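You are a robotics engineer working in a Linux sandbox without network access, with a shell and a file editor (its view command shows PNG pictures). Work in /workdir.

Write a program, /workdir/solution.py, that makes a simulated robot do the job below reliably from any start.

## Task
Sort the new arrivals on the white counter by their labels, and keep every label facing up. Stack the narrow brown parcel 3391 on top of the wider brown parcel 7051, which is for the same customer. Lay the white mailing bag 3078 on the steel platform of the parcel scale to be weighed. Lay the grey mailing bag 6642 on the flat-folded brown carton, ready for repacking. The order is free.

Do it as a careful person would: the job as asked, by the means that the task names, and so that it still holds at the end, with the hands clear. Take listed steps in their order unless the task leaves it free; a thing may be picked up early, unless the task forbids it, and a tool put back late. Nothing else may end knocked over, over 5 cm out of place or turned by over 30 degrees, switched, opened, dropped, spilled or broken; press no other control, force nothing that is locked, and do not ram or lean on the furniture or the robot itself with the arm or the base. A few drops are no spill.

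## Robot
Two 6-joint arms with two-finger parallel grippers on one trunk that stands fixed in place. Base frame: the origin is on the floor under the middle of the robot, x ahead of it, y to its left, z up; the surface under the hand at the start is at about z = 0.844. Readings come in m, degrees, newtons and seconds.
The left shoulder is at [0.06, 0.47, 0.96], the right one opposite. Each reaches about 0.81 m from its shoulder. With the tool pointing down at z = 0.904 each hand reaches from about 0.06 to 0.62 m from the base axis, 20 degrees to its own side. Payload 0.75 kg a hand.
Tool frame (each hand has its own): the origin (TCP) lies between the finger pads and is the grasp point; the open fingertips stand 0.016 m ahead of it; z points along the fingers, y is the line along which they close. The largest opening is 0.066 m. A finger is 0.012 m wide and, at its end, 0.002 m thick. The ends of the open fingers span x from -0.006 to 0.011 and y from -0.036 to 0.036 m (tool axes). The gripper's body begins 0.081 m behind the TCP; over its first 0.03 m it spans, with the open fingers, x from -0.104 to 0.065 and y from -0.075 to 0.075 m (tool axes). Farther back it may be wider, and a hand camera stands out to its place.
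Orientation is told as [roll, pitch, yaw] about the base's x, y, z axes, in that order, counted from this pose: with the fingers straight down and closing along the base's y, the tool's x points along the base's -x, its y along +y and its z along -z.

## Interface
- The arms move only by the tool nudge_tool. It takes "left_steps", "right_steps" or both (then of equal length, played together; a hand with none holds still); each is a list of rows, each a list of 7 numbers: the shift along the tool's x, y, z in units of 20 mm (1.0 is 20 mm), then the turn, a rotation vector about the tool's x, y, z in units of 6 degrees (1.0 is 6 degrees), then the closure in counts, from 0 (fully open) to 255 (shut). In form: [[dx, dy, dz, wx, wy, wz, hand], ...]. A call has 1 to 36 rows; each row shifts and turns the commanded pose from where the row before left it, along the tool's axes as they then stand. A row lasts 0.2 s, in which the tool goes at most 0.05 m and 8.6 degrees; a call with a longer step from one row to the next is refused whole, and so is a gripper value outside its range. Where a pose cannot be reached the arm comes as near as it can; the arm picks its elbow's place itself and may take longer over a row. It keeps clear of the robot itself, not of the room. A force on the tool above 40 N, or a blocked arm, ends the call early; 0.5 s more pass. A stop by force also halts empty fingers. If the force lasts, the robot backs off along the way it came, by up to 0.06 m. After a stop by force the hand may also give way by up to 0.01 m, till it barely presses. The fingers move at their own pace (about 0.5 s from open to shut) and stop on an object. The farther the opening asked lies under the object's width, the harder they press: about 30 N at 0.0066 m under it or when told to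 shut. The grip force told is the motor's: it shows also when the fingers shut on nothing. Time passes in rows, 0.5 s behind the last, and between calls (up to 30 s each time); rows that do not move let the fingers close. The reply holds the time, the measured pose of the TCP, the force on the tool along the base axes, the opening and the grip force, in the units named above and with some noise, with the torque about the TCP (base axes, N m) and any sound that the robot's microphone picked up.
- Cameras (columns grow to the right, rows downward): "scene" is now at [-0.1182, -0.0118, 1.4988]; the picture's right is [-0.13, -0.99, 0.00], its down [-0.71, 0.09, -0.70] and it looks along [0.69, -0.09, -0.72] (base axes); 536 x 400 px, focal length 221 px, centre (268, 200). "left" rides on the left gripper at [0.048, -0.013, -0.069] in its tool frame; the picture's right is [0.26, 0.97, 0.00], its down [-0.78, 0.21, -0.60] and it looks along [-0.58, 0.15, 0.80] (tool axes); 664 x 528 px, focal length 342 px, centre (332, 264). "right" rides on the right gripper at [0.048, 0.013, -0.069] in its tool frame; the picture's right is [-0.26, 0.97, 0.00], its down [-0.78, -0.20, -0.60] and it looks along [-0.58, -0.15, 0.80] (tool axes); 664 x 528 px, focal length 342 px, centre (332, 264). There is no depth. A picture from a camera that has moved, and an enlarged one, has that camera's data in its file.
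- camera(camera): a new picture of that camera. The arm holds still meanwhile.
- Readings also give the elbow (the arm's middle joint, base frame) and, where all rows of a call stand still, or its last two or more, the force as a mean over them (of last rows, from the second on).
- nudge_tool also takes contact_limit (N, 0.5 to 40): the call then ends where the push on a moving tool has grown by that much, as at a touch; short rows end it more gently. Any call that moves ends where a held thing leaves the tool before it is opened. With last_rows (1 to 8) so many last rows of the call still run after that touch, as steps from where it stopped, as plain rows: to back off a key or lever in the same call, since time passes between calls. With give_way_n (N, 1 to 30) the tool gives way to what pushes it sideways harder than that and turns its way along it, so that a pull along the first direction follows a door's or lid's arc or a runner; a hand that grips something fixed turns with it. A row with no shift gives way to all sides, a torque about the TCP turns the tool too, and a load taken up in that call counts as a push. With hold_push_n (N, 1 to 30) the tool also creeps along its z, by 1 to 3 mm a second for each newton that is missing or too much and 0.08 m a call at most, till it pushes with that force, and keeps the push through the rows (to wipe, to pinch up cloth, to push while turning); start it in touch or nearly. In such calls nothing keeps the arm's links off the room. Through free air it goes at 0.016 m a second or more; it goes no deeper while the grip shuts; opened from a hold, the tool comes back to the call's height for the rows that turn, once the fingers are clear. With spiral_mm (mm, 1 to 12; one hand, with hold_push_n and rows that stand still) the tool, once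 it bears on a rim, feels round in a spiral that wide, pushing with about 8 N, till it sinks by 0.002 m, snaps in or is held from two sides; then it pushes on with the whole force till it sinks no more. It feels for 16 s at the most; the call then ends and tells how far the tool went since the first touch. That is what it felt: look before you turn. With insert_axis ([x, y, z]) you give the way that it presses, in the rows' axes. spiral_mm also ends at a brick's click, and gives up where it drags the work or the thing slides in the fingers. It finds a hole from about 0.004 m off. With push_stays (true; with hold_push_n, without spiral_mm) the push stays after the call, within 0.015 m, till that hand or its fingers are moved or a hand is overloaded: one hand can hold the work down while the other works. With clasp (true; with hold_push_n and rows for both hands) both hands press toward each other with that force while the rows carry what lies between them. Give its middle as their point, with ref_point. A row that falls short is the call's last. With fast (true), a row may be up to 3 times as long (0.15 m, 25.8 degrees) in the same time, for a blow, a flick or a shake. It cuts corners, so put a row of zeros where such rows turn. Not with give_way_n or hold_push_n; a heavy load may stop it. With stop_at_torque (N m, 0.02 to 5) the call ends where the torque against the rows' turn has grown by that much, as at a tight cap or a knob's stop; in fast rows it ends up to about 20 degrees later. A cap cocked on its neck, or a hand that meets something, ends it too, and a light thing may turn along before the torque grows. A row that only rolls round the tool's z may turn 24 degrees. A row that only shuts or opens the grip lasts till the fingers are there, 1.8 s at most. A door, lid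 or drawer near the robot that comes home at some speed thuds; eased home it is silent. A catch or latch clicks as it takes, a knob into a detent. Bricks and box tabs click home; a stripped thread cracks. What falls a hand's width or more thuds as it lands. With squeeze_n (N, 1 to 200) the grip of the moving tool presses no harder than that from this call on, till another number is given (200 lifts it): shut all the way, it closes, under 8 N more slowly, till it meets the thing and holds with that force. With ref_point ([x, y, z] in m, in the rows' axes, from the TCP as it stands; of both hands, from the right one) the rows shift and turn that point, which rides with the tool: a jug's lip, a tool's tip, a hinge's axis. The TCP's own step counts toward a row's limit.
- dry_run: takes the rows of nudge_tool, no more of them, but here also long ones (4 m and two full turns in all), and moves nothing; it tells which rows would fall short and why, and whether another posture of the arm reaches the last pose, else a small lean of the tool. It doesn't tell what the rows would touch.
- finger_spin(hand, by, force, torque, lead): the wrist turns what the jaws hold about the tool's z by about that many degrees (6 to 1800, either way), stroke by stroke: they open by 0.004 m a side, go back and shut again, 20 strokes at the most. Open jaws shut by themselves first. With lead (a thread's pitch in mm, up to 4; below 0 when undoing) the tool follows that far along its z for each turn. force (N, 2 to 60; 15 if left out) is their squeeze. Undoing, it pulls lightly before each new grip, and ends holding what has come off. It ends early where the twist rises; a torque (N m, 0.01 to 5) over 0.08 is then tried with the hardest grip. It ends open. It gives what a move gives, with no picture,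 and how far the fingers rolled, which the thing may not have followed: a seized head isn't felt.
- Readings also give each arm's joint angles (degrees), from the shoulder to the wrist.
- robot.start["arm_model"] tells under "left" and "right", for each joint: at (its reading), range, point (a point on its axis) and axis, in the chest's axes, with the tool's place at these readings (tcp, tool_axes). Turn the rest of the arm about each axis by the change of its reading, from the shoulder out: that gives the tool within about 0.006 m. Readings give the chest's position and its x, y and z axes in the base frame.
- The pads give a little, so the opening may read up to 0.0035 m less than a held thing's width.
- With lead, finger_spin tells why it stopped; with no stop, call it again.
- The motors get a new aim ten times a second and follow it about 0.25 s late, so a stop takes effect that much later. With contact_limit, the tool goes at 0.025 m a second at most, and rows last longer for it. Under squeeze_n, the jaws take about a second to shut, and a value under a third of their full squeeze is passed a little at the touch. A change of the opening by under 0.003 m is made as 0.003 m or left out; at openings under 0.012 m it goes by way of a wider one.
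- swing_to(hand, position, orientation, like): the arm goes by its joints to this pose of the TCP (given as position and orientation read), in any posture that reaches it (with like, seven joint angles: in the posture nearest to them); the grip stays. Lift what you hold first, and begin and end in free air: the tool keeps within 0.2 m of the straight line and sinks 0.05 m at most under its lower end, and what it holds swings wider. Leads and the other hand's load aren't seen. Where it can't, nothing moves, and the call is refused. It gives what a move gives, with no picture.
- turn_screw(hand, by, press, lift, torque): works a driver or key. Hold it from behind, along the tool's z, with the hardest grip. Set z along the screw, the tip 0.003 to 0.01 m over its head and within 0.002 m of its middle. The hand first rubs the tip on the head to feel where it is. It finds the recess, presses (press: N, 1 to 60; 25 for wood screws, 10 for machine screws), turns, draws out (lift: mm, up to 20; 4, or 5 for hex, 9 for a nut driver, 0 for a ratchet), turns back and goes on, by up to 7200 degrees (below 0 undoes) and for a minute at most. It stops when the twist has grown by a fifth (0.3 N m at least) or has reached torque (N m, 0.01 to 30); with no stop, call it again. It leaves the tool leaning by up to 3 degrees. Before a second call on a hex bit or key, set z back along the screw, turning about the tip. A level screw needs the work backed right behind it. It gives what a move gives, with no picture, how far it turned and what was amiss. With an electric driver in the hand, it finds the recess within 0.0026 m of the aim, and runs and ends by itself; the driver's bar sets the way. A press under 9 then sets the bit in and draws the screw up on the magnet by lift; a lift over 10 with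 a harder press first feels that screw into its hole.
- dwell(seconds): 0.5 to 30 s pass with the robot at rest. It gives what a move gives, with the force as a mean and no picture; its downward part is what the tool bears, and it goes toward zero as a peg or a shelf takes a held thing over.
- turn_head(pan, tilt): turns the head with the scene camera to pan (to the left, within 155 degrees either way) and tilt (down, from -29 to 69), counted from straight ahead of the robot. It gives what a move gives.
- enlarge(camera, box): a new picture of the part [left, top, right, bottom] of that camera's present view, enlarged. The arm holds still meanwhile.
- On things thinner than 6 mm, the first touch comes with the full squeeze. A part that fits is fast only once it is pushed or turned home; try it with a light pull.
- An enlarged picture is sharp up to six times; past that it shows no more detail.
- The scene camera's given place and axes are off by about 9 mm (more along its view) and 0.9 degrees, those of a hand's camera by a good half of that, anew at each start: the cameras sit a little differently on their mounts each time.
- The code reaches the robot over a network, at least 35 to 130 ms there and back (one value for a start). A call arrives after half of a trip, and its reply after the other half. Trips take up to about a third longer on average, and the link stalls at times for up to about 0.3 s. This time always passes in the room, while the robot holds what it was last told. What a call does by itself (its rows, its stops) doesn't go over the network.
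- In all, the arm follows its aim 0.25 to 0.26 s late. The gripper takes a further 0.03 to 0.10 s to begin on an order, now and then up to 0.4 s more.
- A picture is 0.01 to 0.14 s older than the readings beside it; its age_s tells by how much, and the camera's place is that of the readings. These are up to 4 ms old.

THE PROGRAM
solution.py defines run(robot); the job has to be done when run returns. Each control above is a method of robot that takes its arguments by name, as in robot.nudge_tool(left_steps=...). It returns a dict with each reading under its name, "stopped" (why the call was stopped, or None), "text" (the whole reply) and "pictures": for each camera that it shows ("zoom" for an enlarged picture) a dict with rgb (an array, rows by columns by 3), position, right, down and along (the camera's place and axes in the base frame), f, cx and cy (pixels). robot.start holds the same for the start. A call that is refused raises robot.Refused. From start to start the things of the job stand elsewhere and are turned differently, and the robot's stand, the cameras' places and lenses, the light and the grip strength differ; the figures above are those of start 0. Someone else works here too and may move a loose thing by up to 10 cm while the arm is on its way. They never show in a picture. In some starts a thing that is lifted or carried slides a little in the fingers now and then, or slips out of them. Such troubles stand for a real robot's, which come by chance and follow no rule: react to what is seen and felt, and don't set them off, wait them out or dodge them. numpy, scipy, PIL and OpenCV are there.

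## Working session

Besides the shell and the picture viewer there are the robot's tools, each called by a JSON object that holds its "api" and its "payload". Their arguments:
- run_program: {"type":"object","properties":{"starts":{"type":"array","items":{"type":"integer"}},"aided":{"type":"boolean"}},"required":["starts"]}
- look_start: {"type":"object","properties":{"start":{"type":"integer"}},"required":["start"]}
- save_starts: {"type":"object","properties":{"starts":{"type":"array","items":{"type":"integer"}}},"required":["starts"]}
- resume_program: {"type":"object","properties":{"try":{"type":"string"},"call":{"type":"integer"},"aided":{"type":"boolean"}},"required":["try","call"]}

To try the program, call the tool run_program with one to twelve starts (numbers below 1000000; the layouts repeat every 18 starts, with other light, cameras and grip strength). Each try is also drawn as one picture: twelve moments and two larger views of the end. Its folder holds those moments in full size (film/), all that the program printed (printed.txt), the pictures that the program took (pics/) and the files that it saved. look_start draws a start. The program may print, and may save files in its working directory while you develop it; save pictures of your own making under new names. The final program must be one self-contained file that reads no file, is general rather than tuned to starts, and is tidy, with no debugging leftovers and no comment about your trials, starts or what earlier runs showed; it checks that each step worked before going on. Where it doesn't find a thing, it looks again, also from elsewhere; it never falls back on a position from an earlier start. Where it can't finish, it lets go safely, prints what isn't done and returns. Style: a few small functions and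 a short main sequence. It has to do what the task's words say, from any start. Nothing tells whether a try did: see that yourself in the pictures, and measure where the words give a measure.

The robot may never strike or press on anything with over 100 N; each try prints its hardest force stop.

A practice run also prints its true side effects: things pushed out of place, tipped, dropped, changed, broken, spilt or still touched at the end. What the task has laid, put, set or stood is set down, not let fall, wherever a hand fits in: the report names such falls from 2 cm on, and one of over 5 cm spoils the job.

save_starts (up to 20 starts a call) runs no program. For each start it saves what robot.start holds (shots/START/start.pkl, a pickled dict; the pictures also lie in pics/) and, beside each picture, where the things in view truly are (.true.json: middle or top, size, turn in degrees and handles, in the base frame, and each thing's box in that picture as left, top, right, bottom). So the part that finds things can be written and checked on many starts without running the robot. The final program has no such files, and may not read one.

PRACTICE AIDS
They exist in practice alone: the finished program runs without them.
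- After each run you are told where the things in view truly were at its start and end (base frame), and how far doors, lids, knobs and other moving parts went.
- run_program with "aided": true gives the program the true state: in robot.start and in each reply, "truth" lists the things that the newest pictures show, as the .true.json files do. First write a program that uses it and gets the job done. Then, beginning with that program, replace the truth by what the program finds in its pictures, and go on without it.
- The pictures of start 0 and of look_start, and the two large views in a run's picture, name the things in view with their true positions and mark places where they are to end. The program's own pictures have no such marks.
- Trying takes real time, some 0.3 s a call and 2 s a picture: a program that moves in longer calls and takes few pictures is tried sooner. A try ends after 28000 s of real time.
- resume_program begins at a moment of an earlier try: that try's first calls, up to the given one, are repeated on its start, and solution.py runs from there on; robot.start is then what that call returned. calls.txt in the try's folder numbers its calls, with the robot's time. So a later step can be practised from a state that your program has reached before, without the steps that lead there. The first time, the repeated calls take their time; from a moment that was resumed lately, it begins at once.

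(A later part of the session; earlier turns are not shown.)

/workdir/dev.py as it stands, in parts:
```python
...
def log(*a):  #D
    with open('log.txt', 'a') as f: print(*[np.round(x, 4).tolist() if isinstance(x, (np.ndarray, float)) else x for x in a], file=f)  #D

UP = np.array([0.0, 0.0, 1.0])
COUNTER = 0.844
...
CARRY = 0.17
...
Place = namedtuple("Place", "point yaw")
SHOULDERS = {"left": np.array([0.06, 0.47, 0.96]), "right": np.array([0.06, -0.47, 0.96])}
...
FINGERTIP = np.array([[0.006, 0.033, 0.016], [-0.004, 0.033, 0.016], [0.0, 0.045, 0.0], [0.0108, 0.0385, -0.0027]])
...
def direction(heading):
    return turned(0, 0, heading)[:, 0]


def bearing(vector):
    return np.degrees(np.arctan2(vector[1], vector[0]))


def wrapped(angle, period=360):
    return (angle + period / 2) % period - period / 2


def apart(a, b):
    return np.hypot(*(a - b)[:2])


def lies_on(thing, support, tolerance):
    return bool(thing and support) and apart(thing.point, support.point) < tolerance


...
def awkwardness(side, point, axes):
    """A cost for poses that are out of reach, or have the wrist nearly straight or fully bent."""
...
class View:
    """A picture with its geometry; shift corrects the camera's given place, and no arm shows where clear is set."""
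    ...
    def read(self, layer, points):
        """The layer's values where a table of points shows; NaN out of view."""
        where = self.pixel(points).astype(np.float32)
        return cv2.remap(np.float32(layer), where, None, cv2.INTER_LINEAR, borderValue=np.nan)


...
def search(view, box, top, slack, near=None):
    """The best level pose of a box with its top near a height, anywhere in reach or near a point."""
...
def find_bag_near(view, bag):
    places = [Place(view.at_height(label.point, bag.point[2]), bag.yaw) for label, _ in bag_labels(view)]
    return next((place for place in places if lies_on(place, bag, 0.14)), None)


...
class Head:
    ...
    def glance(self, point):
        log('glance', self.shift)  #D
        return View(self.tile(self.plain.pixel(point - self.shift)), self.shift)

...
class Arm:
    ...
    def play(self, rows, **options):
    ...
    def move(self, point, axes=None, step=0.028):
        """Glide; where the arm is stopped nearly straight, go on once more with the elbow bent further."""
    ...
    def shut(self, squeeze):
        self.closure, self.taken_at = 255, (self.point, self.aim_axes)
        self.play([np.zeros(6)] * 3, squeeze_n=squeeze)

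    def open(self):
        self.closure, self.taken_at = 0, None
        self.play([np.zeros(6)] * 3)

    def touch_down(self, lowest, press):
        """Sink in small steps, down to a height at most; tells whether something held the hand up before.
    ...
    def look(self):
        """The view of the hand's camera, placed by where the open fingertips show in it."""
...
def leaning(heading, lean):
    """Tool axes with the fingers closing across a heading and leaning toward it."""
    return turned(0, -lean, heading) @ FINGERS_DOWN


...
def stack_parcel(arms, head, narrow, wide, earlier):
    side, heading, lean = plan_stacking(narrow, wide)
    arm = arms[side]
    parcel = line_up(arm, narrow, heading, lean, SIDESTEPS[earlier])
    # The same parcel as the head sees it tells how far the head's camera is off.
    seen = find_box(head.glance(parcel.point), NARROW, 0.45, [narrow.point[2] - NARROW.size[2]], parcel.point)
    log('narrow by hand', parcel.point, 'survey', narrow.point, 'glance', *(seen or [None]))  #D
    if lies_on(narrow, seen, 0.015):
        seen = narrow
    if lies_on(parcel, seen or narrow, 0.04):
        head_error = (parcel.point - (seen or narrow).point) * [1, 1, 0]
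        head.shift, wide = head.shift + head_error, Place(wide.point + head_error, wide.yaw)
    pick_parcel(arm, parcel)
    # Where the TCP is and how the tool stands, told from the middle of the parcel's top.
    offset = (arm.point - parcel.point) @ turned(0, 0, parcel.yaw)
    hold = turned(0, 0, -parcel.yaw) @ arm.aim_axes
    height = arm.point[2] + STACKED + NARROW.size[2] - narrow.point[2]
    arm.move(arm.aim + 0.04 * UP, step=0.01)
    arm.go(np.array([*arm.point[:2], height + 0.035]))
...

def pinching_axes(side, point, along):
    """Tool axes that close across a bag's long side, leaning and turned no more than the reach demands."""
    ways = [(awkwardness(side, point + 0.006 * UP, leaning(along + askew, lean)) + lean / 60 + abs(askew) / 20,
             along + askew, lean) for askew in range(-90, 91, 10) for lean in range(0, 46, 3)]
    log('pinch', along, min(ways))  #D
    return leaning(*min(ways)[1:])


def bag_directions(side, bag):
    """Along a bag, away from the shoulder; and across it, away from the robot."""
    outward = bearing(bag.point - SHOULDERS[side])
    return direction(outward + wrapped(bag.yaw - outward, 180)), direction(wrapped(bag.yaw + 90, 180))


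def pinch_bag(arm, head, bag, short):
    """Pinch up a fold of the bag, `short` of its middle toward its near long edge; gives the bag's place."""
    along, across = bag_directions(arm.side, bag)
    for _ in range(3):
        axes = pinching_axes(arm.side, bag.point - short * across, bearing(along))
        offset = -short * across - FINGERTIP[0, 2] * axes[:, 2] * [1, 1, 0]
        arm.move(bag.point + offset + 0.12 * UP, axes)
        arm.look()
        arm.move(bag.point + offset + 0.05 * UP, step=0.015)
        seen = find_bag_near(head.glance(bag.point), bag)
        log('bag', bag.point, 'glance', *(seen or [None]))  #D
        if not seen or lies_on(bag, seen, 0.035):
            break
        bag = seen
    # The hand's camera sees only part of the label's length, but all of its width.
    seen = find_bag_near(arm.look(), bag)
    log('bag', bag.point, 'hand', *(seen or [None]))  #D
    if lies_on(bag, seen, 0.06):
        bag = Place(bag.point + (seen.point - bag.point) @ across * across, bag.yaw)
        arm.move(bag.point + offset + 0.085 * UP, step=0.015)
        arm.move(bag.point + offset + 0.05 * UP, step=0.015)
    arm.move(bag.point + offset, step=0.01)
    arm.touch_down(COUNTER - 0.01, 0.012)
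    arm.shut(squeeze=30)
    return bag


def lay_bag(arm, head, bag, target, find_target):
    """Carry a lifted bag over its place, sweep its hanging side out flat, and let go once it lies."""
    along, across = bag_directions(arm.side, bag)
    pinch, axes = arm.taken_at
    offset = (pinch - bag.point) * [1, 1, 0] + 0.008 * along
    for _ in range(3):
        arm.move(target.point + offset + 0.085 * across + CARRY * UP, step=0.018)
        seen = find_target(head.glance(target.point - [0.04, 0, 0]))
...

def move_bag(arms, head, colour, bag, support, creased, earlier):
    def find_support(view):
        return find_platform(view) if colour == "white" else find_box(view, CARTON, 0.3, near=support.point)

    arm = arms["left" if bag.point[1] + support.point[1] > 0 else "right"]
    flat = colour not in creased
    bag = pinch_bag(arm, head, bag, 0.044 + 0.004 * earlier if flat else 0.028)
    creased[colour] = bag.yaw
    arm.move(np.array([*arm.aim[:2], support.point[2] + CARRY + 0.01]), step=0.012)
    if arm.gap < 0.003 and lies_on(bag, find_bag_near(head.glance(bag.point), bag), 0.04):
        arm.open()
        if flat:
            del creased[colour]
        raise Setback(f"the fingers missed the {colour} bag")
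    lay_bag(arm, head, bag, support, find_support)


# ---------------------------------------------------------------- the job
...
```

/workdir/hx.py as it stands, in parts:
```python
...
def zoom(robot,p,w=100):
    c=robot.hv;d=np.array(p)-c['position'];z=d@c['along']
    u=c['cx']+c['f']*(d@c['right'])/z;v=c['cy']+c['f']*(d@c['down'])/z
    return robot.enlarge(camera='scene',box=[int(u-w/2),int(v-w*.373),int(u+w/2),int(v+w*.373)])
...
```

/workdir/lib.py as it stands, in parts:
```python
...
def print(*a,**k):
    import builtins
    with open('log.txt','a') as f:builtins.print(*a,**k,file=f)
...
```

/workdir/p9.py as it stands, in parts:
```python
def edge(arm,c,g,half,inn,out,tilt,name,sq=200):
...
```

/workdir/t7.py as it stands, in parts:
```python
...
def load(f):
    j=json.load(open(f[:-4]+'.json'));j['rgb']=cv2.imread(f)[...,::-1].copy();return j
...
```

```bash
cd /workdir && cp dev.py dev_040.py && python3 - <<'E'
s=open('dev.py').read()
i=s.index('def pinching_axes('); j=s.index('def move_bag(')
new='''def bag_directions(side, bag):
    """Along a bag, away from the shoulder; and across it, away from the robot."""
    outward = bearing(bag.point - SHOULDERS[side])
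    return direction(outward + wrapped(bag.yaw - outward, 180)), direction(wrapped(bag.yaw + 90, 180))


def pinching_pose(side, bag, short):
    """The pose that pinches a bag `short` of its middle, leaning and turned no more than the reach demands."""
    along, across = bag_directions(side, bag)
    point, heading = bag.point - short * across, bearing(along)
    ways = [(awkwardness(side, point + 0.006 * UP, leaning(heading + askew, lean)) + lean / 60 + abs(askew) / 20,
             heading + askew, lean) for askew in range(-90, 91, 10) for lean in range(0, 46, 3)]
    log('pose', heading, short, *min(ways))  #D
    axes = leaning(*min(ways)[1:])
    return point - FINGERTIP[0, 2] * axes[:, 2] * [1, 1, 0], axes


def hover_over_bag(arm, head, bag, short):
    """Bring the open hand over the bag, following it if it has been moved; gives its place by this arm's readings."""
    log('pinch', 0)  #D
    for _ in range(3):
        point, axes = pinching_pose(arm.side, bag, short)
        arm.move(point + 0.12 * UP, axes)
        arm.look()
        arm.move(point + 0.05 * UP, step=0.015)
        seen = find_bag_near(head.glance(bag.point), bag)
        log('bag', bag.point, 'glance', *(seen or [None]))  #D
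        if not seen or lies_on(bag, seen, 0.035):
            break
        bag = seen
    seen = find_bag_near(arm.look(), bag)
    log('bag', bag.point, 'hand', *(seen or [None]))  #D
    if not lies_on(bag, seen, 0.06):
        return bag
    # The hand's camera sees only part of the label's length, but all of its width.
    across = bag_directions(arm.side, bag)[1]
    return Place(bag.point + (seen.point - bag.point) @ across * across, bag.yaw)


def pinch_bag(arm, bag, short):
    """Pinch up a fold of the bag, `short` of its middle toward its near long edge."""
    for nearer in (0.0, 0.008):
        point, axes = pinching_pose(arm.side, bag, short + nearer)
        for height, step in ((0.085, 0.015), (0.05, 0.015), (0.0, 0.01)):
            arm.move(point + height * UP, axes, step)
        arm.touch_down(COUNTER - 0.01, 0.012)
        log('down', (arm.point[2] - COUNTER) * 1000)  #D
        # Fingers that stay high stand on the bag's contents, where they would catch only a thin fold.
        if arm.point[2] < bag.point[2] - 0.002:
            break
    arm.shut(squeeze=30)


def lay_bag(arm, head, bag, target, find_target):
    """Carry a lifted bag over its place, and lower it so that its hanging side is swept out flat."""
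    along, across = bag_directions(arm.side, bag)
    offset = (arm.taken_at[0] - bag.point) * [1, 1, 0] + 0.008 * along
    for _ in range(3):
        arm.move(target.point + offset + 0.085 * across + CARRY * UP, step=0.018)
        seen = find_target(head.glance(target.point - [0.04, 0, 0]))
        log('target', target.point, 'glance', *(seen or [None]))  #D
        if not seen or lies_on(target, seen, 0.015):
            break
        target = seen
    for beyond, height in ((0.075, 0.13), (-0.008, 0.078), (0.018, 0.04)):
        arm.move(target.point + offset + beyond * across + height * UP, step=0.012)


def leave_bag(arm, head, bag):
    """Open the hand and lift it; a bag that comes along on a fingertip is lowered again and twisted off."""
    arm.open()
    arm.move(arm.aim + 0.12 * UP)
    hanging = Place(arm.point + 0.05 * bag_directions(arm.side, bag)[1] - 0.02 * UP, bag.yaw)
    seen = find_bag_near(head.glance(hanging.point), hanging)
    log('hanging', seen and apart(seen.point, hanging.point))  #D
    if lies_on(hanging, seen, 0.045):
        arm.move(arm.aim - 0.09 * UP)
        arm.play([[0, 0, 0, 0, 0, 4 * way] for way in (1, 1, -1, -1, -1, -1, 1, 1)])
        arm.move(arm.aim + 0.09 * UP)


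'''
s=s[:i]+new+s[j:]
s=s.replace('''    bag = pinch_bag(arm, head, bag, 0.044 + 0.004 * earlier if flat else 0.028)
''','''    short = 0.044 + 0.004 * earlier if flat else 0.028
    bag = hover_over_bag(arm, head, bag, short)
    pinch_bag(arm, bag, short)
''')
s=s.replace('''    lay_bag(arm, head, bag, support, find_support)
''','''    lay_bag(arm, head, bag, support, find_support)
    leave_bag(arm, head, bag)
''')
s=s.replace('''    if lies_on(parcel, seen or narrow, 0.04):
''','''    # Where the head cannot confirm it, a large difference may instead mean that the parcel has been moved.
    if lies_on(parcel, seen or narrow, 0.06 if seen or earlier else 0.04):
''')
open('dev.py','w').write(s)
E
python3 - <<'E'
import sys; sys.path.insert(0,'/workdir')
import dev,fin,glob,numpy as np
dev.log=lambda *a: None
for r,i,tcp in (('047',-1,[0.382,-0.321,0.999]),('049',-1,[0.382,-0.321,0.999]),('052',0,[0.382,-0.321,0.999]),('052',-1,[0.382,-0.321,0.999])):
    f=sorted(glob.glob(f'/workdir/runs/{r}_start63006/pics/*zoom.png'))[i]
    p=fin.load(f); p['rgb']=p['rgb'][...,::-1]
    h=dev.Place(np.array(tcp)+[0.05,0,-0.02],90)
    s=dev.find_bag_near(dev.View(p,np.array([-0.0021,0,0.0023])),h)
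    print(r,i,s and np.round(s.point-h.point,3))
E
cp dev.py solution.py; awk 'length>120 && !/#D$/' dev.py
```

```text
047 -1 [-0.067  0.043  0.   ]
049 -1 [0.023 0.022 0.   ]
052 0 [0.021 0.001 0.   ]
052 -1 [-0.048  0.04   0.   ]
```

```bash
cd /workdir && sed -i 's/hanging = Place(arm.point + 0.05 \* bag_directions/hanging = Place(arm.point + 0.065 * bag_directions/' dev.py && cp dev.py solution.py && python3 -c "print([n%18 for n in (70002,70004,70006,70007,70010,70013,70019,70020,70022,70024,70025,61037)])"
```

```text
[0, 2, 4, 5, 8, 11, 17, 0, 2, 4, 5, 17]
```

{"api": "run_program", "payload": {"starts": [70002,70004,70006,70007,70010,70013,70019,70020,70022,70024,70025,61037]}}

```text
start 70002: the program ran to its end; ended at 423 s after 351 calls; force stops 0; side effects: parcel tipped; parcel was dropped, not set down; parcel was let fall 13 cm into its place; picture: runs/053_start70002/film.png
truly, at the start (base frame, m): parcel middle [0.368, -0.059, 0.881], turned 175.0 degrees; parcel middle [0.557, -0.042, 0.891], turned -128.0 degrees; mailing bag middle [0.624, 0.198, 0.854]; scale platform top [0.399, 0.23, 0.888], turned -90.0 degrees; mailing bag middle [0.641, -0.33, 0.857]; flat-folded carton middle [0.38, -0.37, 0.847], turned -90.0 degrees; scale tare key middle [0.254, 0.15, 0.877], slid to -0.0 (shut 0.0, open 0.002); parcel scale middle [0.37, 0.23, 0.866], turned -90.0 degrees; scale power switch middle [0.255, 0.315, 0.879], turned to 12.0 degrees (shut -12.0, open 12.0)
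truly, at the end (base frame, m): parcel middle [0.463, -0.131, 0.877], turned -91.0 degrees; parcel middle [0.558, -0.042, 0.891], turned -128.0 degrees; mailing bag middle [0.409, 0.227, 0.908]; scale platform top [0.399, 0.23, 0.888], turned -90.0 degrees; mailing bag middle [0.375, -0.372, 0.877]; flat-folded carton middle [0.38, -0.375, 0.847], turned -91.0 degrees; scale power switch middle [0.255, 0.315, 0.879], turned to 12.0 degrees (shut -12.0, open 12.0); parcel scale middle [0.37, 0.23, 0.866], turned -90.0 degrees; scale tare key middle [0.254, 0.15, 0.877], slid to -0.0 (shut 0.0, open 0.002)
truly, parts that move: scale tare key slides from 0 (shut) to 2 (open) mm: -0 at the start, -0 to -0 on the way, -0 at the end; scale power switch turns from -12 (shut) to 12 (open) degrees: 12 at the start, 12 to 12 on the way, 12 at the end
Looking again: the wide parcel is out of reach
Looking again: stopped in row 8 (left hand): the held thing left the tool; the commanded pose is now the measured one
Not done: parcel 3391 is not stacked on parcel 7051

start 70004: the program ran to its end; ended at 145 s after 137 calls; force stops 0; side effects: none; picture: runs/053_start70004/film.png
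truly, at the start (base frame, m): parcel middle [0.309, -0.114, 0.881], turned 157.0 degrees; parcel middle [0.531, -0.09, 0.891], turned 164.0 degrees; mailing bag middle [0.624, 0.149, 0.854]; scale platform top [0.399, 0.18, 0.888], turned -90.0 degrees; mailing bag middle [0.638, -0.382, 0.855]; flat-folded carton middle [0.413, -0.419, 0.847], turned -85.0 degrees; scale tare key middle [0.254, 0.1, 0.877], slid to -0.0 (shut 0.0, open 0.002); parcel scale middle [0.37, 0.18, 0.866], turned -90.0 degrees; scale power switch middle [0.255, 0.265, 0.879], turned to 12.0 degrees (shut -12.0, open 12.0)
truly, at the end (base frame, m): parcel middle [0.538, -0.09, 0.976], turned 165.0 degrees; parcel middle [0.531, -0.09, 0.891], turned 164.0 degrees; mailing bag middle [0.411, 0.173, 0.911]; scale platform top [0.399, 0.18, 0.888], turned -90.0 degrees; mailing bag middle [0.43, -0.422, 0.878]; flat-folded carton middle [0.413, -0.419, 0.847], turned -85.0 degrees; scale power switch middle [0.255, 0.265, 0.879], turned to 12.0 degrees (shut -12.0, open 12.0); parcel scale middle [0.37, 0.18, 0.866], turned -90.0 degrees; scale tare key middle [0.254, 0.1, 0.877], slid to -0.0 (shut 0.0, open 0.002)
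truly, parts that move: scale tare key slides from 0 (shut) to 2 (open) mm: -0 at the start, -0 to -0 on the way, -0 at the end; scale power switch turns from -12 (shut) to 12 (open) degrees: 12 at the start, 12 to 12 on the way, 12 at the end
All sorted.

start 70006: the program ran to its end; ended at 185 s after 167 calls; force stops 0; side effects: none; picture: runs/053_start70006/film.png
truly, at the start (base frame, m): parcel middle [0.396, -0.112, 0.881], turned 135.0 degrees; parcel middle [0.592, -0.085, 0.891], turned -172.0 degrees; mailing bag middle [0.624, 0.148, 0.854]; scale platform top [0.399, 0.18, 0.888], turned -90.0 degrees; mailing bag middle [0.641, -0.38, 0.857]; flat-folded carton middle [0.38, -0.42, 0.847], turned -90.0 degrees; scale tare key middle [0.254, 0.1, 0.877], slid to -0.0 (shut 0.0, open 0.002); parcel scale middle [0.37, 0.18, 0.866], turned -90.0 degrees; scale power switch middle [0.255, 0.265, 0.879], turned to 12.0 degrees (shut -12.0, open 12.0)
truly, at the end (base frame, m): parcel middle [0.593, -0.09, 0.976], turned 146.0 degrees; parcel middle [0.592, -0.085, 0.891], turned -172.0 degrees; mailing bag middle [0.396, 0.174, 0.912]; scale platform top [0.399, 0.18, 0.888], turned -90.0 degrees; mailing bag middle [0.387, -0.408, 0.888]; flat-folded carton middle [0.38, -0.42, 0.847], turned -90.0 degrees; scale power switch middle [0.255, 0.265, 0.879], turned to 12.0 degrees (shut -12.0, open 12.0); parcel scale middle [0.37, 0.18, 0.866], turned -90.0 degrees; scale tare key middle [0.254, 0.1, 0.877], slid to -0.0 (shut 0.0, open 0.002)
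truly, parts that move: scale tare key slides from 0 (shut) to 2 (open) mm: -0 at the start, -0 to -0 on the way, -0 at the end; scale power switch turns from -12 (shut) to 12 (open) degrees: 12 at the start, 12 to 12 on the way, 12 at the end
All sorted.

start 70007: the program ran to its end; ended at 155 s after 148 calls; force stops 0; side effects: none; picture: runs/053_start70007/film.png
truly, at the start (base frame, m): parcel middle [0.369, 0.084, 0.881], turned 74.0 degrees; parcel middle [0.651, 0.141, 0.891], turned 88.0 degrees; mailing bag middle [0.674, 0.348, 0.854]; scale platform top [0.449, 0.38, 0.888], turned -90.0 degrees; mailing bag middle [0.688, -0.182, 0.855]; flat-folded carton middle [0.46, -0.226, 0.847], turned -86.0 degrees; scale tare key middle [0.304, 0.3, 0.877], slid to -0.0 (shut 0.0, open 0.002); parcel scale middle [0.42, 0.38, 0.866], turned -90.0 degrees; scale power switch middle [0.305, 0.465, 0.879], turned to 12.0 degrees (shut -12.0, open 12.0)
truly, at the end (base frame, m): parcel middle [0.656, 0.146, 0.976], turned 72.0 degrees; parcel middle [0.651, 0.141, 0.891], turned 88.0 degrees; mailing bag middle [0.459, 0.388, 0.907]; scale platform top [0.449, 0.38, 0.888], turned -90.0 degrees; mailing bag middle [0.454, -0.226, 0.875]; flat-folded carton middle [0.46, -0.226, 0.847], turned -86.0 degrees; scale power switch middle [0.305, 0.465, 0.879], turned to 12.0 degrees (shut -12.0, open 12.0); scale tare key middle [0.304, 0.3, 0.877], slid to -0.0 (shut 0.0, open 0.002); parcel scale middle [0.42, 0.38, 0.866], turned -90.0 degrees
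truly, parts that move: scale tare key slides from 0 (shut) to 2 (open) mm: -0 at the start, -0 to -0 on the way, -0 at the end; scale power switch turns from -12 (shut) to 12 (open) degrees: 12 at the start, 12 to 12 on the way, 12 at the end
All sorted.

start 70010: the program ran to its end; ended at 197 s after 174 calls; force stops 0; side effects: none; picture: runs/053_start70010/film.png
truly, at the start (base frame, m): parcel middle [0.395, -0.016, 0.881], turned 44.0 degrees; parcel middle [0.619, -0.05, 0.891], turned 52.0 degrees; mailing bag middle [0.624, 0.198, 0.854]; scale platform top [0.399, 0.23, 0.888], turned -90.0 degrees; mailing bag middle [0.641, -0.33, 0.857]; flat-folded carton middle [0.38, -0.37, 0.847], turned -90.0 degrees; scale tare key middle [0.254, 0.15, 0.877], slid to -0.0 (shut 0.0, open 0.002); parcel scale middle [0.37, 0.23, 0.866], turned -90.0 degrees; scale power switch middle [0.255, 0.315, 0.879], turned to 12.0 degrees (shut -12.0, open 12.0)
truly, at the end (base frame, m): parcel middle [0.618, -0.043, 0.976], turned -65.0 degrees; parcel middle [0.619, -0.05, 0.891], turned 52.0 degrees; mailing bag middle [0.403, 0.235, 0.906]; scale platform top [0.399, 0.23, 0.888], turned -90.0 degrees; mailing bag middle [0.386, -0.365, 0.874]; flat-folded carton middle [0.38, -0.37, 0.847], turned -90.0 degrees; scale power switch middle [0.255, 0.315, 0.879], turned to 12.0 degrees (shut -12.0, open 12.0); parcel scale middle [0.37, 0.23, 0.866], turned -90.0 degrees; scale tare key middle [0.254, 0.15, 0.877], slid to -0.0 (shut 0.0, open 0.002)
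truly, parts that move: scale tare key slides from 0 (shut) to 2 (open) mm: -0 at the start, -0 to -0 on the way, -0 at the end; scale power switch turns from -12 (shut) to 12 (open) degrees: 12 at the start, 12 to 12 on the way, 12 at the end
Looking again: a finger landed on the narrow parcel
All sorted.

start 70013: the program ran to its end; ended at 151 s after 143 calls; force stops 0; side effects: none; picture: runs/053_start70013/film.png
truly, at the start (base frame, m): parcel middle [0.321, 0.032, 0.881], turned 0.0 degrees; parcel middle [0.555, 0.028, 0.891], turned -75.0 degrees; mailing bag middle [0.624, 0.248, 0.854]; scale platform top [0.399, 0.28, 0.888], turned -90.0 degrees; mailing bag middle [0.641, -0.28, 0.857]; flat-folded carton middle [0.38, -0.32, 0.847], turned -90.0 degrees; scale tare key middle [0.254, 0.2, 0.877], slid to -0.0 (shut 0.0, open 0.002); parcel scale middle [0.37, 0.28, 0.866], turned -90.0 degrees; scale power switch middle [0.255, 0.365, 0.879], turned to 12.0 degrees (shut -12.0, open 12.0)
truly, at the end (base frame, m): parcel middle [0.548, 0.037, 0.976], turned 66.0 degrees; parcel middle [0.555, 0.028, 0.891], turned -75.0 degrees; mailing bag middle [0.377, 0.308, 0.909]; scale platform top [0.399, 0.28, 0.888], turned -90.0 degrees; mailing bag middle [0.382, -0.3, 0.878]; flat-folded carton middle [0.38, -0.32, 0.847], turned -90.0 degrees; scale power switch middle [0.255, 0.365, 0.879], turned to 12.0 degrees (shut -12.0, open 12.0); parcel scale middle [0.37, 0.28, 0.866], turned -90.0 degrees; scale tare key middle [0.254, 0.2, 0.877], slid to -0.0 (shut 0.0, open 0.002)
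truly, parts that move: scale tare key slides from 0 (shut) to 2 (open) mm: -0 at the start, -0 to -0 on the way, -0 at the end; scale power switch turns from -12 (shut) to 12 (open) degrees: 12 at the start, 12 to 12 on the way, 12 at the end
All sorted.

start 70019: the program ran to its end; ended at 163 s after 152 calls; force stops 0; side effects: none; picture: runs/053_start70019/film.png
truly, at the start (base frame, m): parcel middle [0.409, -0.015, 0.881], turned -24.0 degrees; parcel middle [0.63, 0.013, 0.891], turned 10.0 degrees; mailing bag middle [0.674, 0.248, 0.854]; scale platform top [0.449, 0.28, 0.888], turned -90.0 degrees; mailing bag middle [0.689, -0.283, 0.855]; flat-folded carton middle [0.467, -0.418, 0.847], turned -95.0 degrees; scale tare key middle [0.304, 0.2, 0.877], slid to -0.0 (shut 0.0, open 0.002); parcel scale middle [0.42, 0.28, 0.866], turned -90.0 degrees; scale power switch middle [0.305, 0.365, 0.879], turned to 12.0 degrees (shut -12.0, open 12.0)
truly, at the end (base frame, m): parcel middle [0.631, 0.009, 0.976], turned 48.0 degrees; parcel middle [0.63, 0.013, 0.891], turned 10.0 degrees; mailing bag middle [0.448, 0.286, 0.908]; mailing bag middle [0.454, -0.412, 0.878]; flat-folded carton middle [0.473, -0.411, 0.847], turned -94.0 degrees; scale power switch middle [0.305, 0.365, 0.879], turned to 12.0 degrees (shut -12.0, open 12.0); parcel scale middle [0.42, 0.28, 0.866], turned -90.0 degrees; scale tare key middle [0.304, 0.2, 0.877], slid to -0.0 (shut 0.0, open 0.002)
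truly, parts that move: scale tare key slides from 0 (shut) to 2 (open) mm: -0 at the start, -0 to -0 on the way, -0 at the end; scale power switch turns from -12 (shut) to 12 (open) degrees: 12 at the start, 12 to 12 on the way, 12 at the end
All sorted.

start 70020: the program ran to its end; ended at 160 s after 140 calls; force stops 0; side effects: none; picture: runs/053_start70020/film.png
truly, at the start (base frame, m): parcel middle [0.368, -0.059, 0.881], turned 175.0 degrees; parcel middle [0.557, -0.042, 0.891], turned -128.0 degrees; mailing bag middle [0.624, 0.199, 0.854]; scale platform top [0.399, 0.23, 0.888], turned -90.0 degrees; mailing bag middle [0.641, -0.33, 0.857]; flat-folded carton middle [0.38, -0.37, 0.847], turned -90.0 degrees; scale tare key middle [0.254, 0.15, 0.877], slid to -0.0 (shut 0.0, open 0.002); parcel scale middle [0.37, 0.23, 0.866], turned -90.0 degrees; scale power switch middle [0.255, 0.315, 0.879], turned to 12.0 degrees (shut -12.0, open 12.0)
truly, at the end (base frame, m): parcel middle [0.562, -0.042, 0.976], turned -132.0 degrees; parcel middle [0.557, -0.042, 0.891], turned -128.0 degrees; mailing bag middle [0.402, 0.22, 0.911]; mailing bag middle [0.4, -0.363, 0.889]; flat-folded carton middle [0.38, -0.37, 0.847], turned -90.0 degrees; scale power switch middle [0.255, 0.315, 0.879], turned to 12.0 degrees (shut -12.0, open 12.0); parcel scale middle [0.37, 0.23, 0.866], turned -90.0 degrees; scale tare key middle [0.254, 0.15, 0.877], slid to -0.0 (shut 0.0, open 0.002)
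truly, parts that move: scale tare key slides from 0 (shut) to 2 (open) mm: -0 at the start, -0 to -0 on the way, -0 at the end; scale power switch turns from -12 (shut) to 12 (open) degrees: 12 at the start, 12 to 12 on the way, 12 at the end
All sorted.

start 70022: the program ran to its end; ended at 211 s after 194 calls; force stops 0; side effects: none; picture: runs/053_start70022/film.png
truly, at the start (base frame, m): parcel middle [0.309, -0.114, 0.881], turned 157.0 degrees; parcel middle [0.531, -0.09, 0.891], turned 164.0 degrees; mailing bag middle [0.624, 0.149, 0.854]; scale platform top [0.399, 0.18, 0.888], turned -90.0 degrees; mailing bag middle [0.638, -0.382, 0.855]; flat-folded carton middle [0.413, -0.419, 0.847], turned -85.0 degrees; scale tare key middle [0.254, 0.1, 0.877], slid to -0.0 (shut 0.0, open 0.002); parcel scale middle [0.37, 0.18, 0.866], turned -90.0 degrees; scale power switch middle [0.255, 0.265, 0.879], turned to 12.0 degrees (shut -12.0, open 12.0)
truly, at the end (base frame, m): parcel middle [0.536, -0.091, 0.976], turned 165.0 degrees; parcel middle [0.531, -0.09, 0.891], turned 164.0 degrees; mailing bag middle [0.404, 0.18, 0.912]; mailing bag middle [0.448, -0.399, 0.881]; flat-folded carton middle [0.412, -0.419, 0.847], turned -85.0 degrees; scale power switch middle [0.255, 0.265, 0.879], turned to 12.0 degrees (shut -12.0, open 12.0); parcel scale middle [0.37, 0.18, 0.866], turned -90.0 degrees; scale tare key middle [0.254, 0.1, 0.877], slid to -0.0 (shut 0.0, open 0.002)
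truly, parts that move: scale tare key slides from 0 (shut) to 2 (open) mm: -0 at the start, -0 to -0 on the way, -0 at the end; scale power switch turns from -12 (shut) to 12 (open) degrees: 12 at the start, 12 to 12 on the way, 12 at the end
Looking again: the narrow parcel is not under the hand
Looking again: stopped in row 13 (right hand): the held thing left the tool; the commanded pose is now the measured one
All sorted.

start 70024: the program ran to its end; ended at 173 s after 155 calls; force stops 0; side effects: none; picture: runs/053_start70024/film.png
truly, at the start (base frame, m): parcel middle [0.396, -0.112, 0.881], turned 135.0 degrees; parcel middle [0.592, -0.085, 0.891], turned -172.0 degrees; mailing bag middle [0.624, 0.148, 0.854]; scale platform top [0.399, 0.18, 0.888], turned -90.0 degrees; mailing bag middle [0.641, -0.38, 0.857]; flat-folded carton middle [0.38, -0.42, 0.847], turned -90.0 degrees; scale tare key middle [0.254, 0.1, 0.877], slid to -0.0 (shut 0.0, open 0.002); parcel scale middle [0.37, 0.18, 0.866], turned -90.0 degrees; scale power switch middle [0.255, 0.265, 0.879], turned to 12.0 degrees (shut -12.0, open 12.0)
truly, at the end (base frame, m): parcel middle [0.598, -0.087, 0.976], turned 142.0 degrees; parcel middle [0.592, -0.085, 0.891], turned -172.0 degrees; mailing bag middle [0.386, 0.174, 0.914]; scale platform top [0.399, 0.18, 0.888], turned -90.0 degrees; mailing bag middle [0.375, -0.418, 0.876]; flat-folded carton middle [0.38, -0.42, 0.847], turned -90.0 degrees; scale power switch middle [0.255, 0.265, 0.879], turned to 12.0 degrees (shut -12.0, open 12.0); parcel scale middle [0.37, 0.18, 0.866], turned -90.0 degrees; scale tare key middle [0.254, 0.1, 0.877], slid to -0.0 (shut 0.0, open 0.002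)
truly, parts that move: scale tare key slides from 0 (shut) to 2 (open) mm: -0 at the start, -0 to -0 on the way, -0 at the end; scale power switch turns from -12 (shut) to 12 (open) degrees: 12 at the start, 12 to 12 on the way, 12 at the end
All sorted.

start 70025: the program ran to its end; ended at 154 s after 143 calls; force stops 0; side effects: none; picture: runs/053_start70025/film.png
truly, at the start (base frame, m): parcel middle [0.369, 0.084, 0.881], turned 74.0 degrees; parcel middle [0.651, 0.141, 0.891], turned 88.0 degrees; mailing bag middle [0.674, 0.349, 0.854]; scale platform top [0.449, 0.38, 0.888], turned -90.0 degrees; mailing bag middle [0.688, -0.182, 0.855]; flat-folded carton middle [0.46, -0.226, 0.847], turned -86.0 degrees; scale tare key middle [0.304, 0.3, 0.877], slid to -0.0 (shut 0.0, open 0.002); parcel scale middle [0.42, 0.38, 0.866], turned -90.0 degrees; scale power switch middle [0.305, 0.465, 0.879], turned to 12.0 degrees (shut -12.0, open 12.0)
truly, at the end (base frame, m): parcel middle [0.654, 0.138, 0.976], turned 73.0 degrees; parcel middle [0.651, 0.141, 0.891], turned 88.0 degrees; mailing bag middle [0.451, 0.368, 0.907]; mailing bag middle [0.48, -0.215, 0.89]; flat-folded carton middle [0.46, -0.226, 0.847], turned -86.0 degrees; scale power switch middle [0.305, 0.465, 0.879], turned to 12.0 degrees (shut -12.0, open 12.0); scale tare key middle [0.304, 0.3, 0.877], slid to -0.0 (shut 0.0, open 0.002); parcel scale middle [0.42, 0.38, 0.866], turned -90.0 degrees
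truly, parts that move: scale tare key slides from 0 (shut) to 2 (open) mm: -0 at the start, -0 to -0 on the way, -0 at the end; scale power switch turns from -12 (shut) to 12 (open) degrees: 12 at the start, 12 to 12 on the way, 12 at the end
All sorted.

start 61037: the program ran to its end; ended at 209 s after 187 calls; force stops 0; side effects: none; picture: runs/053_start61037/film.png
truly, at the start (base frame, m): parcel middle [0.409, -0.015, 0.881], turned -24.0 degrees; parcel middle [0.63, 0.013, 0.891], turned 10.0 degrees; mailing bag middle [0.674, 0.248, 0.854]; scale platform top [0.449, 0.28, 0.888], turned -90.0 degrees; mailing bag middle [0.689, -0.283, 0.855]; flat-folded carton middle [0.467, -0.418, 0.847], turned -95.0 degrees; scale tare key middle [0.304, 0.2, 0.877], slid to -0.0 (shut 0.0, open 0.002); parcel scale middle [0.42, 0.28, 0.866], turned -90.0 degrees; scale power switch middle [0.305, 0.365, 0.879], turned to 12.0 degrees (shut -12.0, open 12.0)
truly, at the end (base frame, m): parcel middle [0.633, 0.009, 0.976], turned 51.0 degrees; parcel middle [0.63, 0.013, 0.891], turned 10.0 degrees; mailing bag middle [0.429, 0.279, 0.909]; scale platform top [0.449, 0.28, 0.888], turned -90.0 degrees; mailing bag middle [0.466, -0.41, 0.869]; flat-folded carton middle [0.465, -0.419, 0.847], turned -94.0 degrees; scale power switch middle [0.305, 0.365, 0.879], turned to 12.0 degrees (shut -12.0, open 12.0); parcel scale middle [0.42, 0.28, 0.866], turned -90.0 degrees; scale tare key middle [0.304, 0.2, 0.877], slid to -0.0 (shut 0.0, open 0.002)
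truly, parts that move: scale tare key slides from 0 (shut) to 2 (open) mm: -0 at the start, -0 to -0 on the way, -0 at the end; scale power switch turns from -12 (shut) to 12 (open) degrees: 12 at the start, 12 to 12 on the way, 12 at the end
Looking again: stopped in row 1 (left hand): the held thing left the tool; the commanded pose is now the measured one
All sorted.
```

View /workdir/runs/053_start70002/film.png

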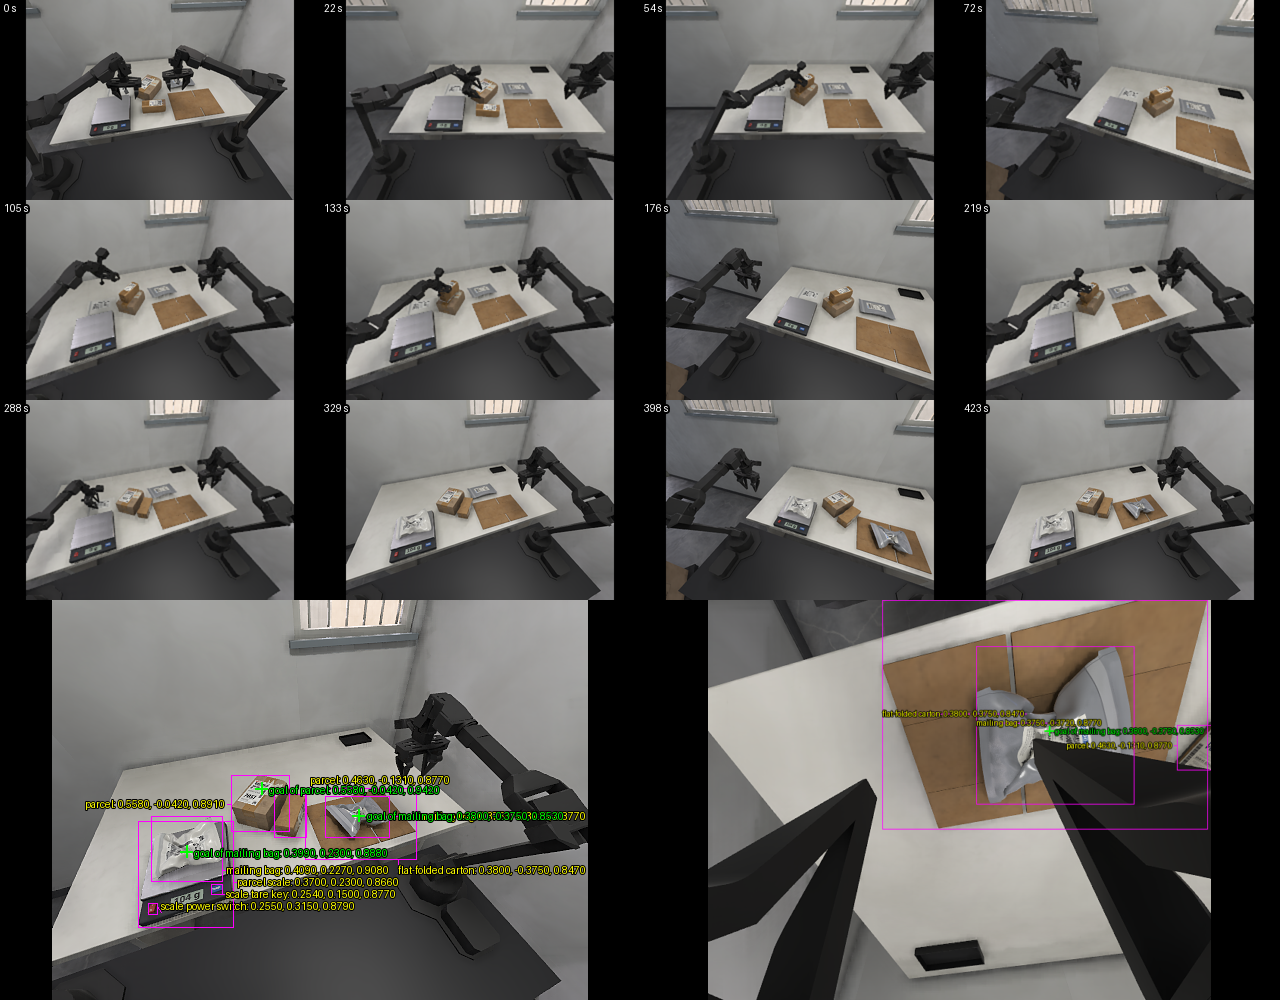

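```bash
cd /workdir && grep -E '^(THING (narrow|wide)|plan|narrow by|wide|panorama|SETBACK|find_box 0.199)' runs/053_start70002/log.txt | sed 's/np.float64//g' | cut -c1-150 | head -60
```

```text
panorama [0.3867, -0.3688, 0.8258, 0.0, 0.0, 270.1776] 0.9605 [-0.0226, 0.0, 0.0242]
find_box 0.199 0.938 [0.544, -0.0375, 0.9383, 0.0, 0.0, -37.2266] 0.5852
THING narrow [0.3529, -0.0544, 0.918] -94.4825
THING wide [0.5443, -0.0376, 0.938] -37.2266
plan ((0.39715787071491276), 'left', (-94.48247942545251), 45)
narrow by hand [0.3707, -0.0616, 0.9198] survey [0.3529, -0.0544, 0.918] glance [0.3525, -0.0548, 0.918] -94.2593
find_box 0.199 0.938 [0.5649, -0.0448, 0.9328, 0.0, 0.0, -37.8958] 0.4187
wide [0.5621, -0.0447, 0.938] glance [0.5588, -0.0445, 0.938] -37.8958
panorama [0.382, -0.3761, 0.8499, 0.0, 0.0, 90.1666] 0.9603 [-0.0049, -0.0072, 0.0243]
find_box 0.199 0.938 [0.5626, -0.0447, 0.9355, 0.0, 0.0, 142.2826] 0.2939
panorama [0.3755, -0.3722, 0.8577, 0.0, 0.0, 90.2461] 0.3637 [-0.0049, -0.0072, 0.0243]
find_box 0.199 0.938 [0.5599, -0.0447, 0.939, 0.0, 0.0, 142.187] 0.297
panorama [0.3828, -0.3766, 0.8498, 0.0, 0.0, -89.8987] 0.9581 [-0.0051, -0.0071, 0.0245]
find_box 0.199 0.938 [0.5636, -0.0458, 0.9357, 0.0, 0.0, 142.1439] 0.2872
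find_box 0.199 0.938 [0.4839, -0.0702, 0.9337, 0.0, 0.0, 148.3665] 0.1272
find_box 0.199 0.938 [0.3624, -0.401, 0.9427, 0.0, 0.0, -2.0471] 0.3153
THING narrow [0.5665, -0.0451, 1.012] -43.2355
THING wide [0.3633, -0.4037, 0.938] -2.0471
plan ((19.96791969648815), 'left', (-43.235538953061074), 50)
narrow by hand [0.566, -0.0467, 1.0153] survey [0.5665, -0.0451, 1.012] glance None
find_box 0.199 0.938 [0.3193, -0.3859, 0.944, 0.0, 0.0, 90.9703] 0.2503
wide [0.3628, -0.4054, 0.938] glance [0.3239, -0.3894, 0.938] 90.9703
find_box 0.199 0.938 [0.3185, -0.2723, 0.9435, 0.0, 0.0, -88.781] 0.2643
wide [0.3239, -0.3894, 0.938] glance [0.3228, -0.2745, 0.938] -88.781
find_box 0.199 0.938 [0.3193, -0.3883, 0.9432, 0.0, 0.0, 89.9785] 0.2364
wide [0.3228, -0.2745, 0.938] glance None
SETBACK the wide parcel is out of reach
panorama [0.3812, -0.3777, 0.85, 0.0, 0.0, -89.7969] 0.959 [-0.0056, -0.0088, 0.0245]
find_box 0.199 0.938 [0.564, -0.045, 0.932, 0.0, 0.0, 141.5093] 0.2825
panorama [0.4137, -0.3872, 0.8169, 0.0, 0.0, 90.2696] 0.3634 [-0.0056, -0.0088, 0.0245]
find_box 0.199 0.938 [0.5621, -0.0464, 0.9321, 0.0, 0.0, 138.8054] 0.2942
panorama [0.3826, -0.3782, 0.8496, 0.0, 0.0, 90.12] 0.9584 [-0.006, -0.0086, 0.0249]
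find_box 0.199 0.938 [0.6868, -0.0209, 0.938, 0.0, 0.0, 134.219] 0.2924
find_box 0.199 0.938 [0.484, -0.0677, 0.9339, 0.0, 0.0, 148.3177] 0.1331
find_box 0.199 0.938 [0.3627, -0.4018, 0.9426, 0.0, 0.0, -1.8846] 0.3148
THING narrow [0.5647, -0.0461, 1.012] -43.9904
THING wide [0.3636, -0.4044, 0.938] -1.8846
plan ((19.99847868985229), 'left', (-43.9904230833187), 50)
narrow by hand [0.5652, -0.0472, 1.0146] survey [0.5647, -0.0461, 1.012] glance None
SETBACK stopped in row 8 (left hand): the held thing left the tool; the commanded pose is now the measured one
panorama [0.3812, -0.3829, 0.8506, 0.0, 0.0, -90.8373] 0.9582 [-0.0049, -0.0097, 0.0243]
find_box 0.199 0.938 [0.5626, -0.0457, 0.9384, 0.0, 0.0, -37.7186] 0.4819
panorama [0.3741, -0.3785, 0.8592, 0.0, 0.0, -90.736] 0.3631 [-0.0049, -0.0097, 0.0243]
find_box 0.199 0.938 [0.5591, -0.0453, 0.9425, 0.0, 0.0, -37.44] 0.4932
panorama [0.3833, -0.3839, 0.849, 0.0, 0.0, -90.9146] 0.9569 [-0.0058, -0.0094, 0.0252]
find_box 0.199 0.938 [0.5604, -0.0479, 0.9405, 0.0, 0.0, -38.473] 0.4582
find_box 0.199 0.938 [0.5144, -0.2039, 0.9328, 0.0, 0.0, 151.1102] 0.1717
find_box 0.199 0.938 [0.3615, -0.4022, 0.944, 0.0, 0.0, -1.818] 0.304
THING narrow None
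THING wide [0.563, -0.0457, 0.938] -37.7186
panorama [0.381, -0.3826, 0.8508, 0.0, 0.0, -90.8885] 0.9582 [-0.005, -0.0094, 0.0244]
find_box 0.199 0.938 [0.562, -0.0456, 0.939, 0.0, 0.0, -37.7023] 0.4807
panorama [0.38, -0.3808, 0.8528, 0.0, 0.0, -90.83] 0.3631 [-0.005, -0.0094, 0.0244]
find_box 0.199 0.938 [0.5576, -0.0449, 0.9438, 0.0, 0.0, -37.59] 0.4975
panorama [0.3829, -0.3833, 0.8495, 0.0, 0.0, -90.9333] 0.9564 [-0.0055, -0.0092, 0.0249]
find_box 0.199 0.938 [0.5631, -0.0471, 0.9382, 0.0, 0.0, -38.3154] 0.4614
find_box 0.199 0.938 [0.5157, -0.2045, 0.9323, 0.0, 0.0, -28.7805] 0.1745
find_box 0.199 0.938 [0.3614, -0.4048, 0.9421, 0.0, 0.0, -2.8067] 0.3034
THING narrow None
THING wide [0.5632, -0.0456, 0.938] -37.7023
```

```bash
cd /workdir && python3 - <<'E'
import glob,re,numpy as np
bare,cov,gl,moved=[],[],[],[]
for r in ('035','036','037','038','039','040','053'):
  for f in sorted(glob.glob(f'runs/{r}_start*/log.txt')):
    L=open(f).read().splitlines(); ontop=False; last=None
    for i,l in enumerate(L):
        if l.startswith('find_box 0.164 0.918'): s0=float(l.split()[-1])
        if l.startswith('find_box 0.164 1.012'): ontop=float(l.split()[-1])>max(s0,0.5)
        if l.startswith('find_box 0.199'):
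            s=float(l.split()[-1]); p=np.array(eval(re.search(r'\[.*?\]',l).group()))
            if L[i+1].startswith('wide'):
                w=np.array(eval(re.search(r'\[.*?\]',L[i+1]).group())); d=np.hypot(*(w-p)[:2])
                (gl if d<0.02 else moved).append(s if d<0.02 else (round(d,3),s,f[5:-8]))
            else: (cov if ontop else bare).append((s,f[5:-8]))
P=lambda a: np.round(np.percentile(a,[0,2,10,50,90,100]),3)
print('bare',len(bare),P([s for s,_ in bare]),sorted(bare)[:22])
print('covered',len(cov),P([s for s,_ in cov]),sorted(set((round(s,2),n) for s,n in cov))[:12])
print('glance',len(gl),P(gl)); print('moved',moved)
E
```

```text
Traceback (most recent call last):
  File "<stdin>", line 12, in <module>
ValueError: operands could not be broadcast together with shapes (3,) (6,) 
```

```bash
cd /workdir && cat > ws.py <<'E'
import glob,re,numpy as np,sys
bare,cov,gl,moved=[],[],[],[]
for r in sys.argv[1:]:
  for f in sorted(glob.glob(f'runs/{r}_start*/log.txt')):
    L=open(f).read().splitlines(); ontop=False; last=None
    for i,l in enumerate(L):
        if l.startswith('find_box 0.164 0.918'): s0=float(l.split()[-1])
        if l.startswith('find_box 0.164 1.012'): ontop=float(l.split()[-1])>max(s0,0.5)
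        if l.startswith('find_box 0.199'):
            s=float(l.split()[-1]); p=np.array(eval(re.search(r'\[.*?\]',l).group()))[:3]
            if L[i+1].startswith('wide'):
                w=np.array(eval(re.search(r'\[.*?\]',L[i+1]).group())); d=float(np.hypot(*(w-p)[:2]))
                (gl if d<0.02 else moved).append(s if d<0.02 else (round(d,3),round(s,2),f[5:-8]))
            else: (cov if ontop else bare).append((round(s,2),f[5:-8]))
P=lambda a: np.round(np.percentile(a,[0,2,10,50,90,100]),3)
print('bare',len(bare),P([s for s,_ in bare]),sorted(set(bare))[:14])
print('covered',len(cov),P([s for s,_ in cov]),sorted(set(cov))[:12])
print('glance',len(gl),P(gl)); print('moved',moved)
E
python3 ws.py 035 036 037 038 039 040 053; ls shots | wc -l; ls runs/053_start70002/pics | wc -l
```

```text
bare 134 [0.1   0.13  0.379 0.67  0.71  0.73 ] [(0.1, '035_start108'), (0.13, '053_start70002'), (0.13, '053_start70006'), (0.17, '035_start110'), (0.17, '053_start70002'), (0.27, '035_start108'), (0.3, '053_start70002'), (0.31, '053_start70002'), (0.32, '053_start70002'), (0.37, '035_start110'), (0.4, '053_start70006'), (0.46, '053_start70002'), (0.48, '053_start70002'), (0.49, '053_start70002')]
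covered 249 [0.28 0.29 0.31 0.4  0.48 0.53] [(0.28, '035_start108'), (0.28, '053_start70002'), (0.29, '035_start108'), (0.29, '053_start70002'), (0.3, '035_start108'), (0.3, '036_start120'), (0.3, '040_start50016'), (0.3, '053_start70002'), (0.31, '035_start108'), (0.31, '036_start120'), (0.31, '040_start50004'), (0.31, '040_start50008')]
glance 76 [0.324 0.335 0.38  0.475 0.551 0.612]
moved [(0.048, 0.25, '053_start70002'), (0.117, 0.26, '053_start70002'), (0.114, 0.24, '053_start70002')]
18
324
```

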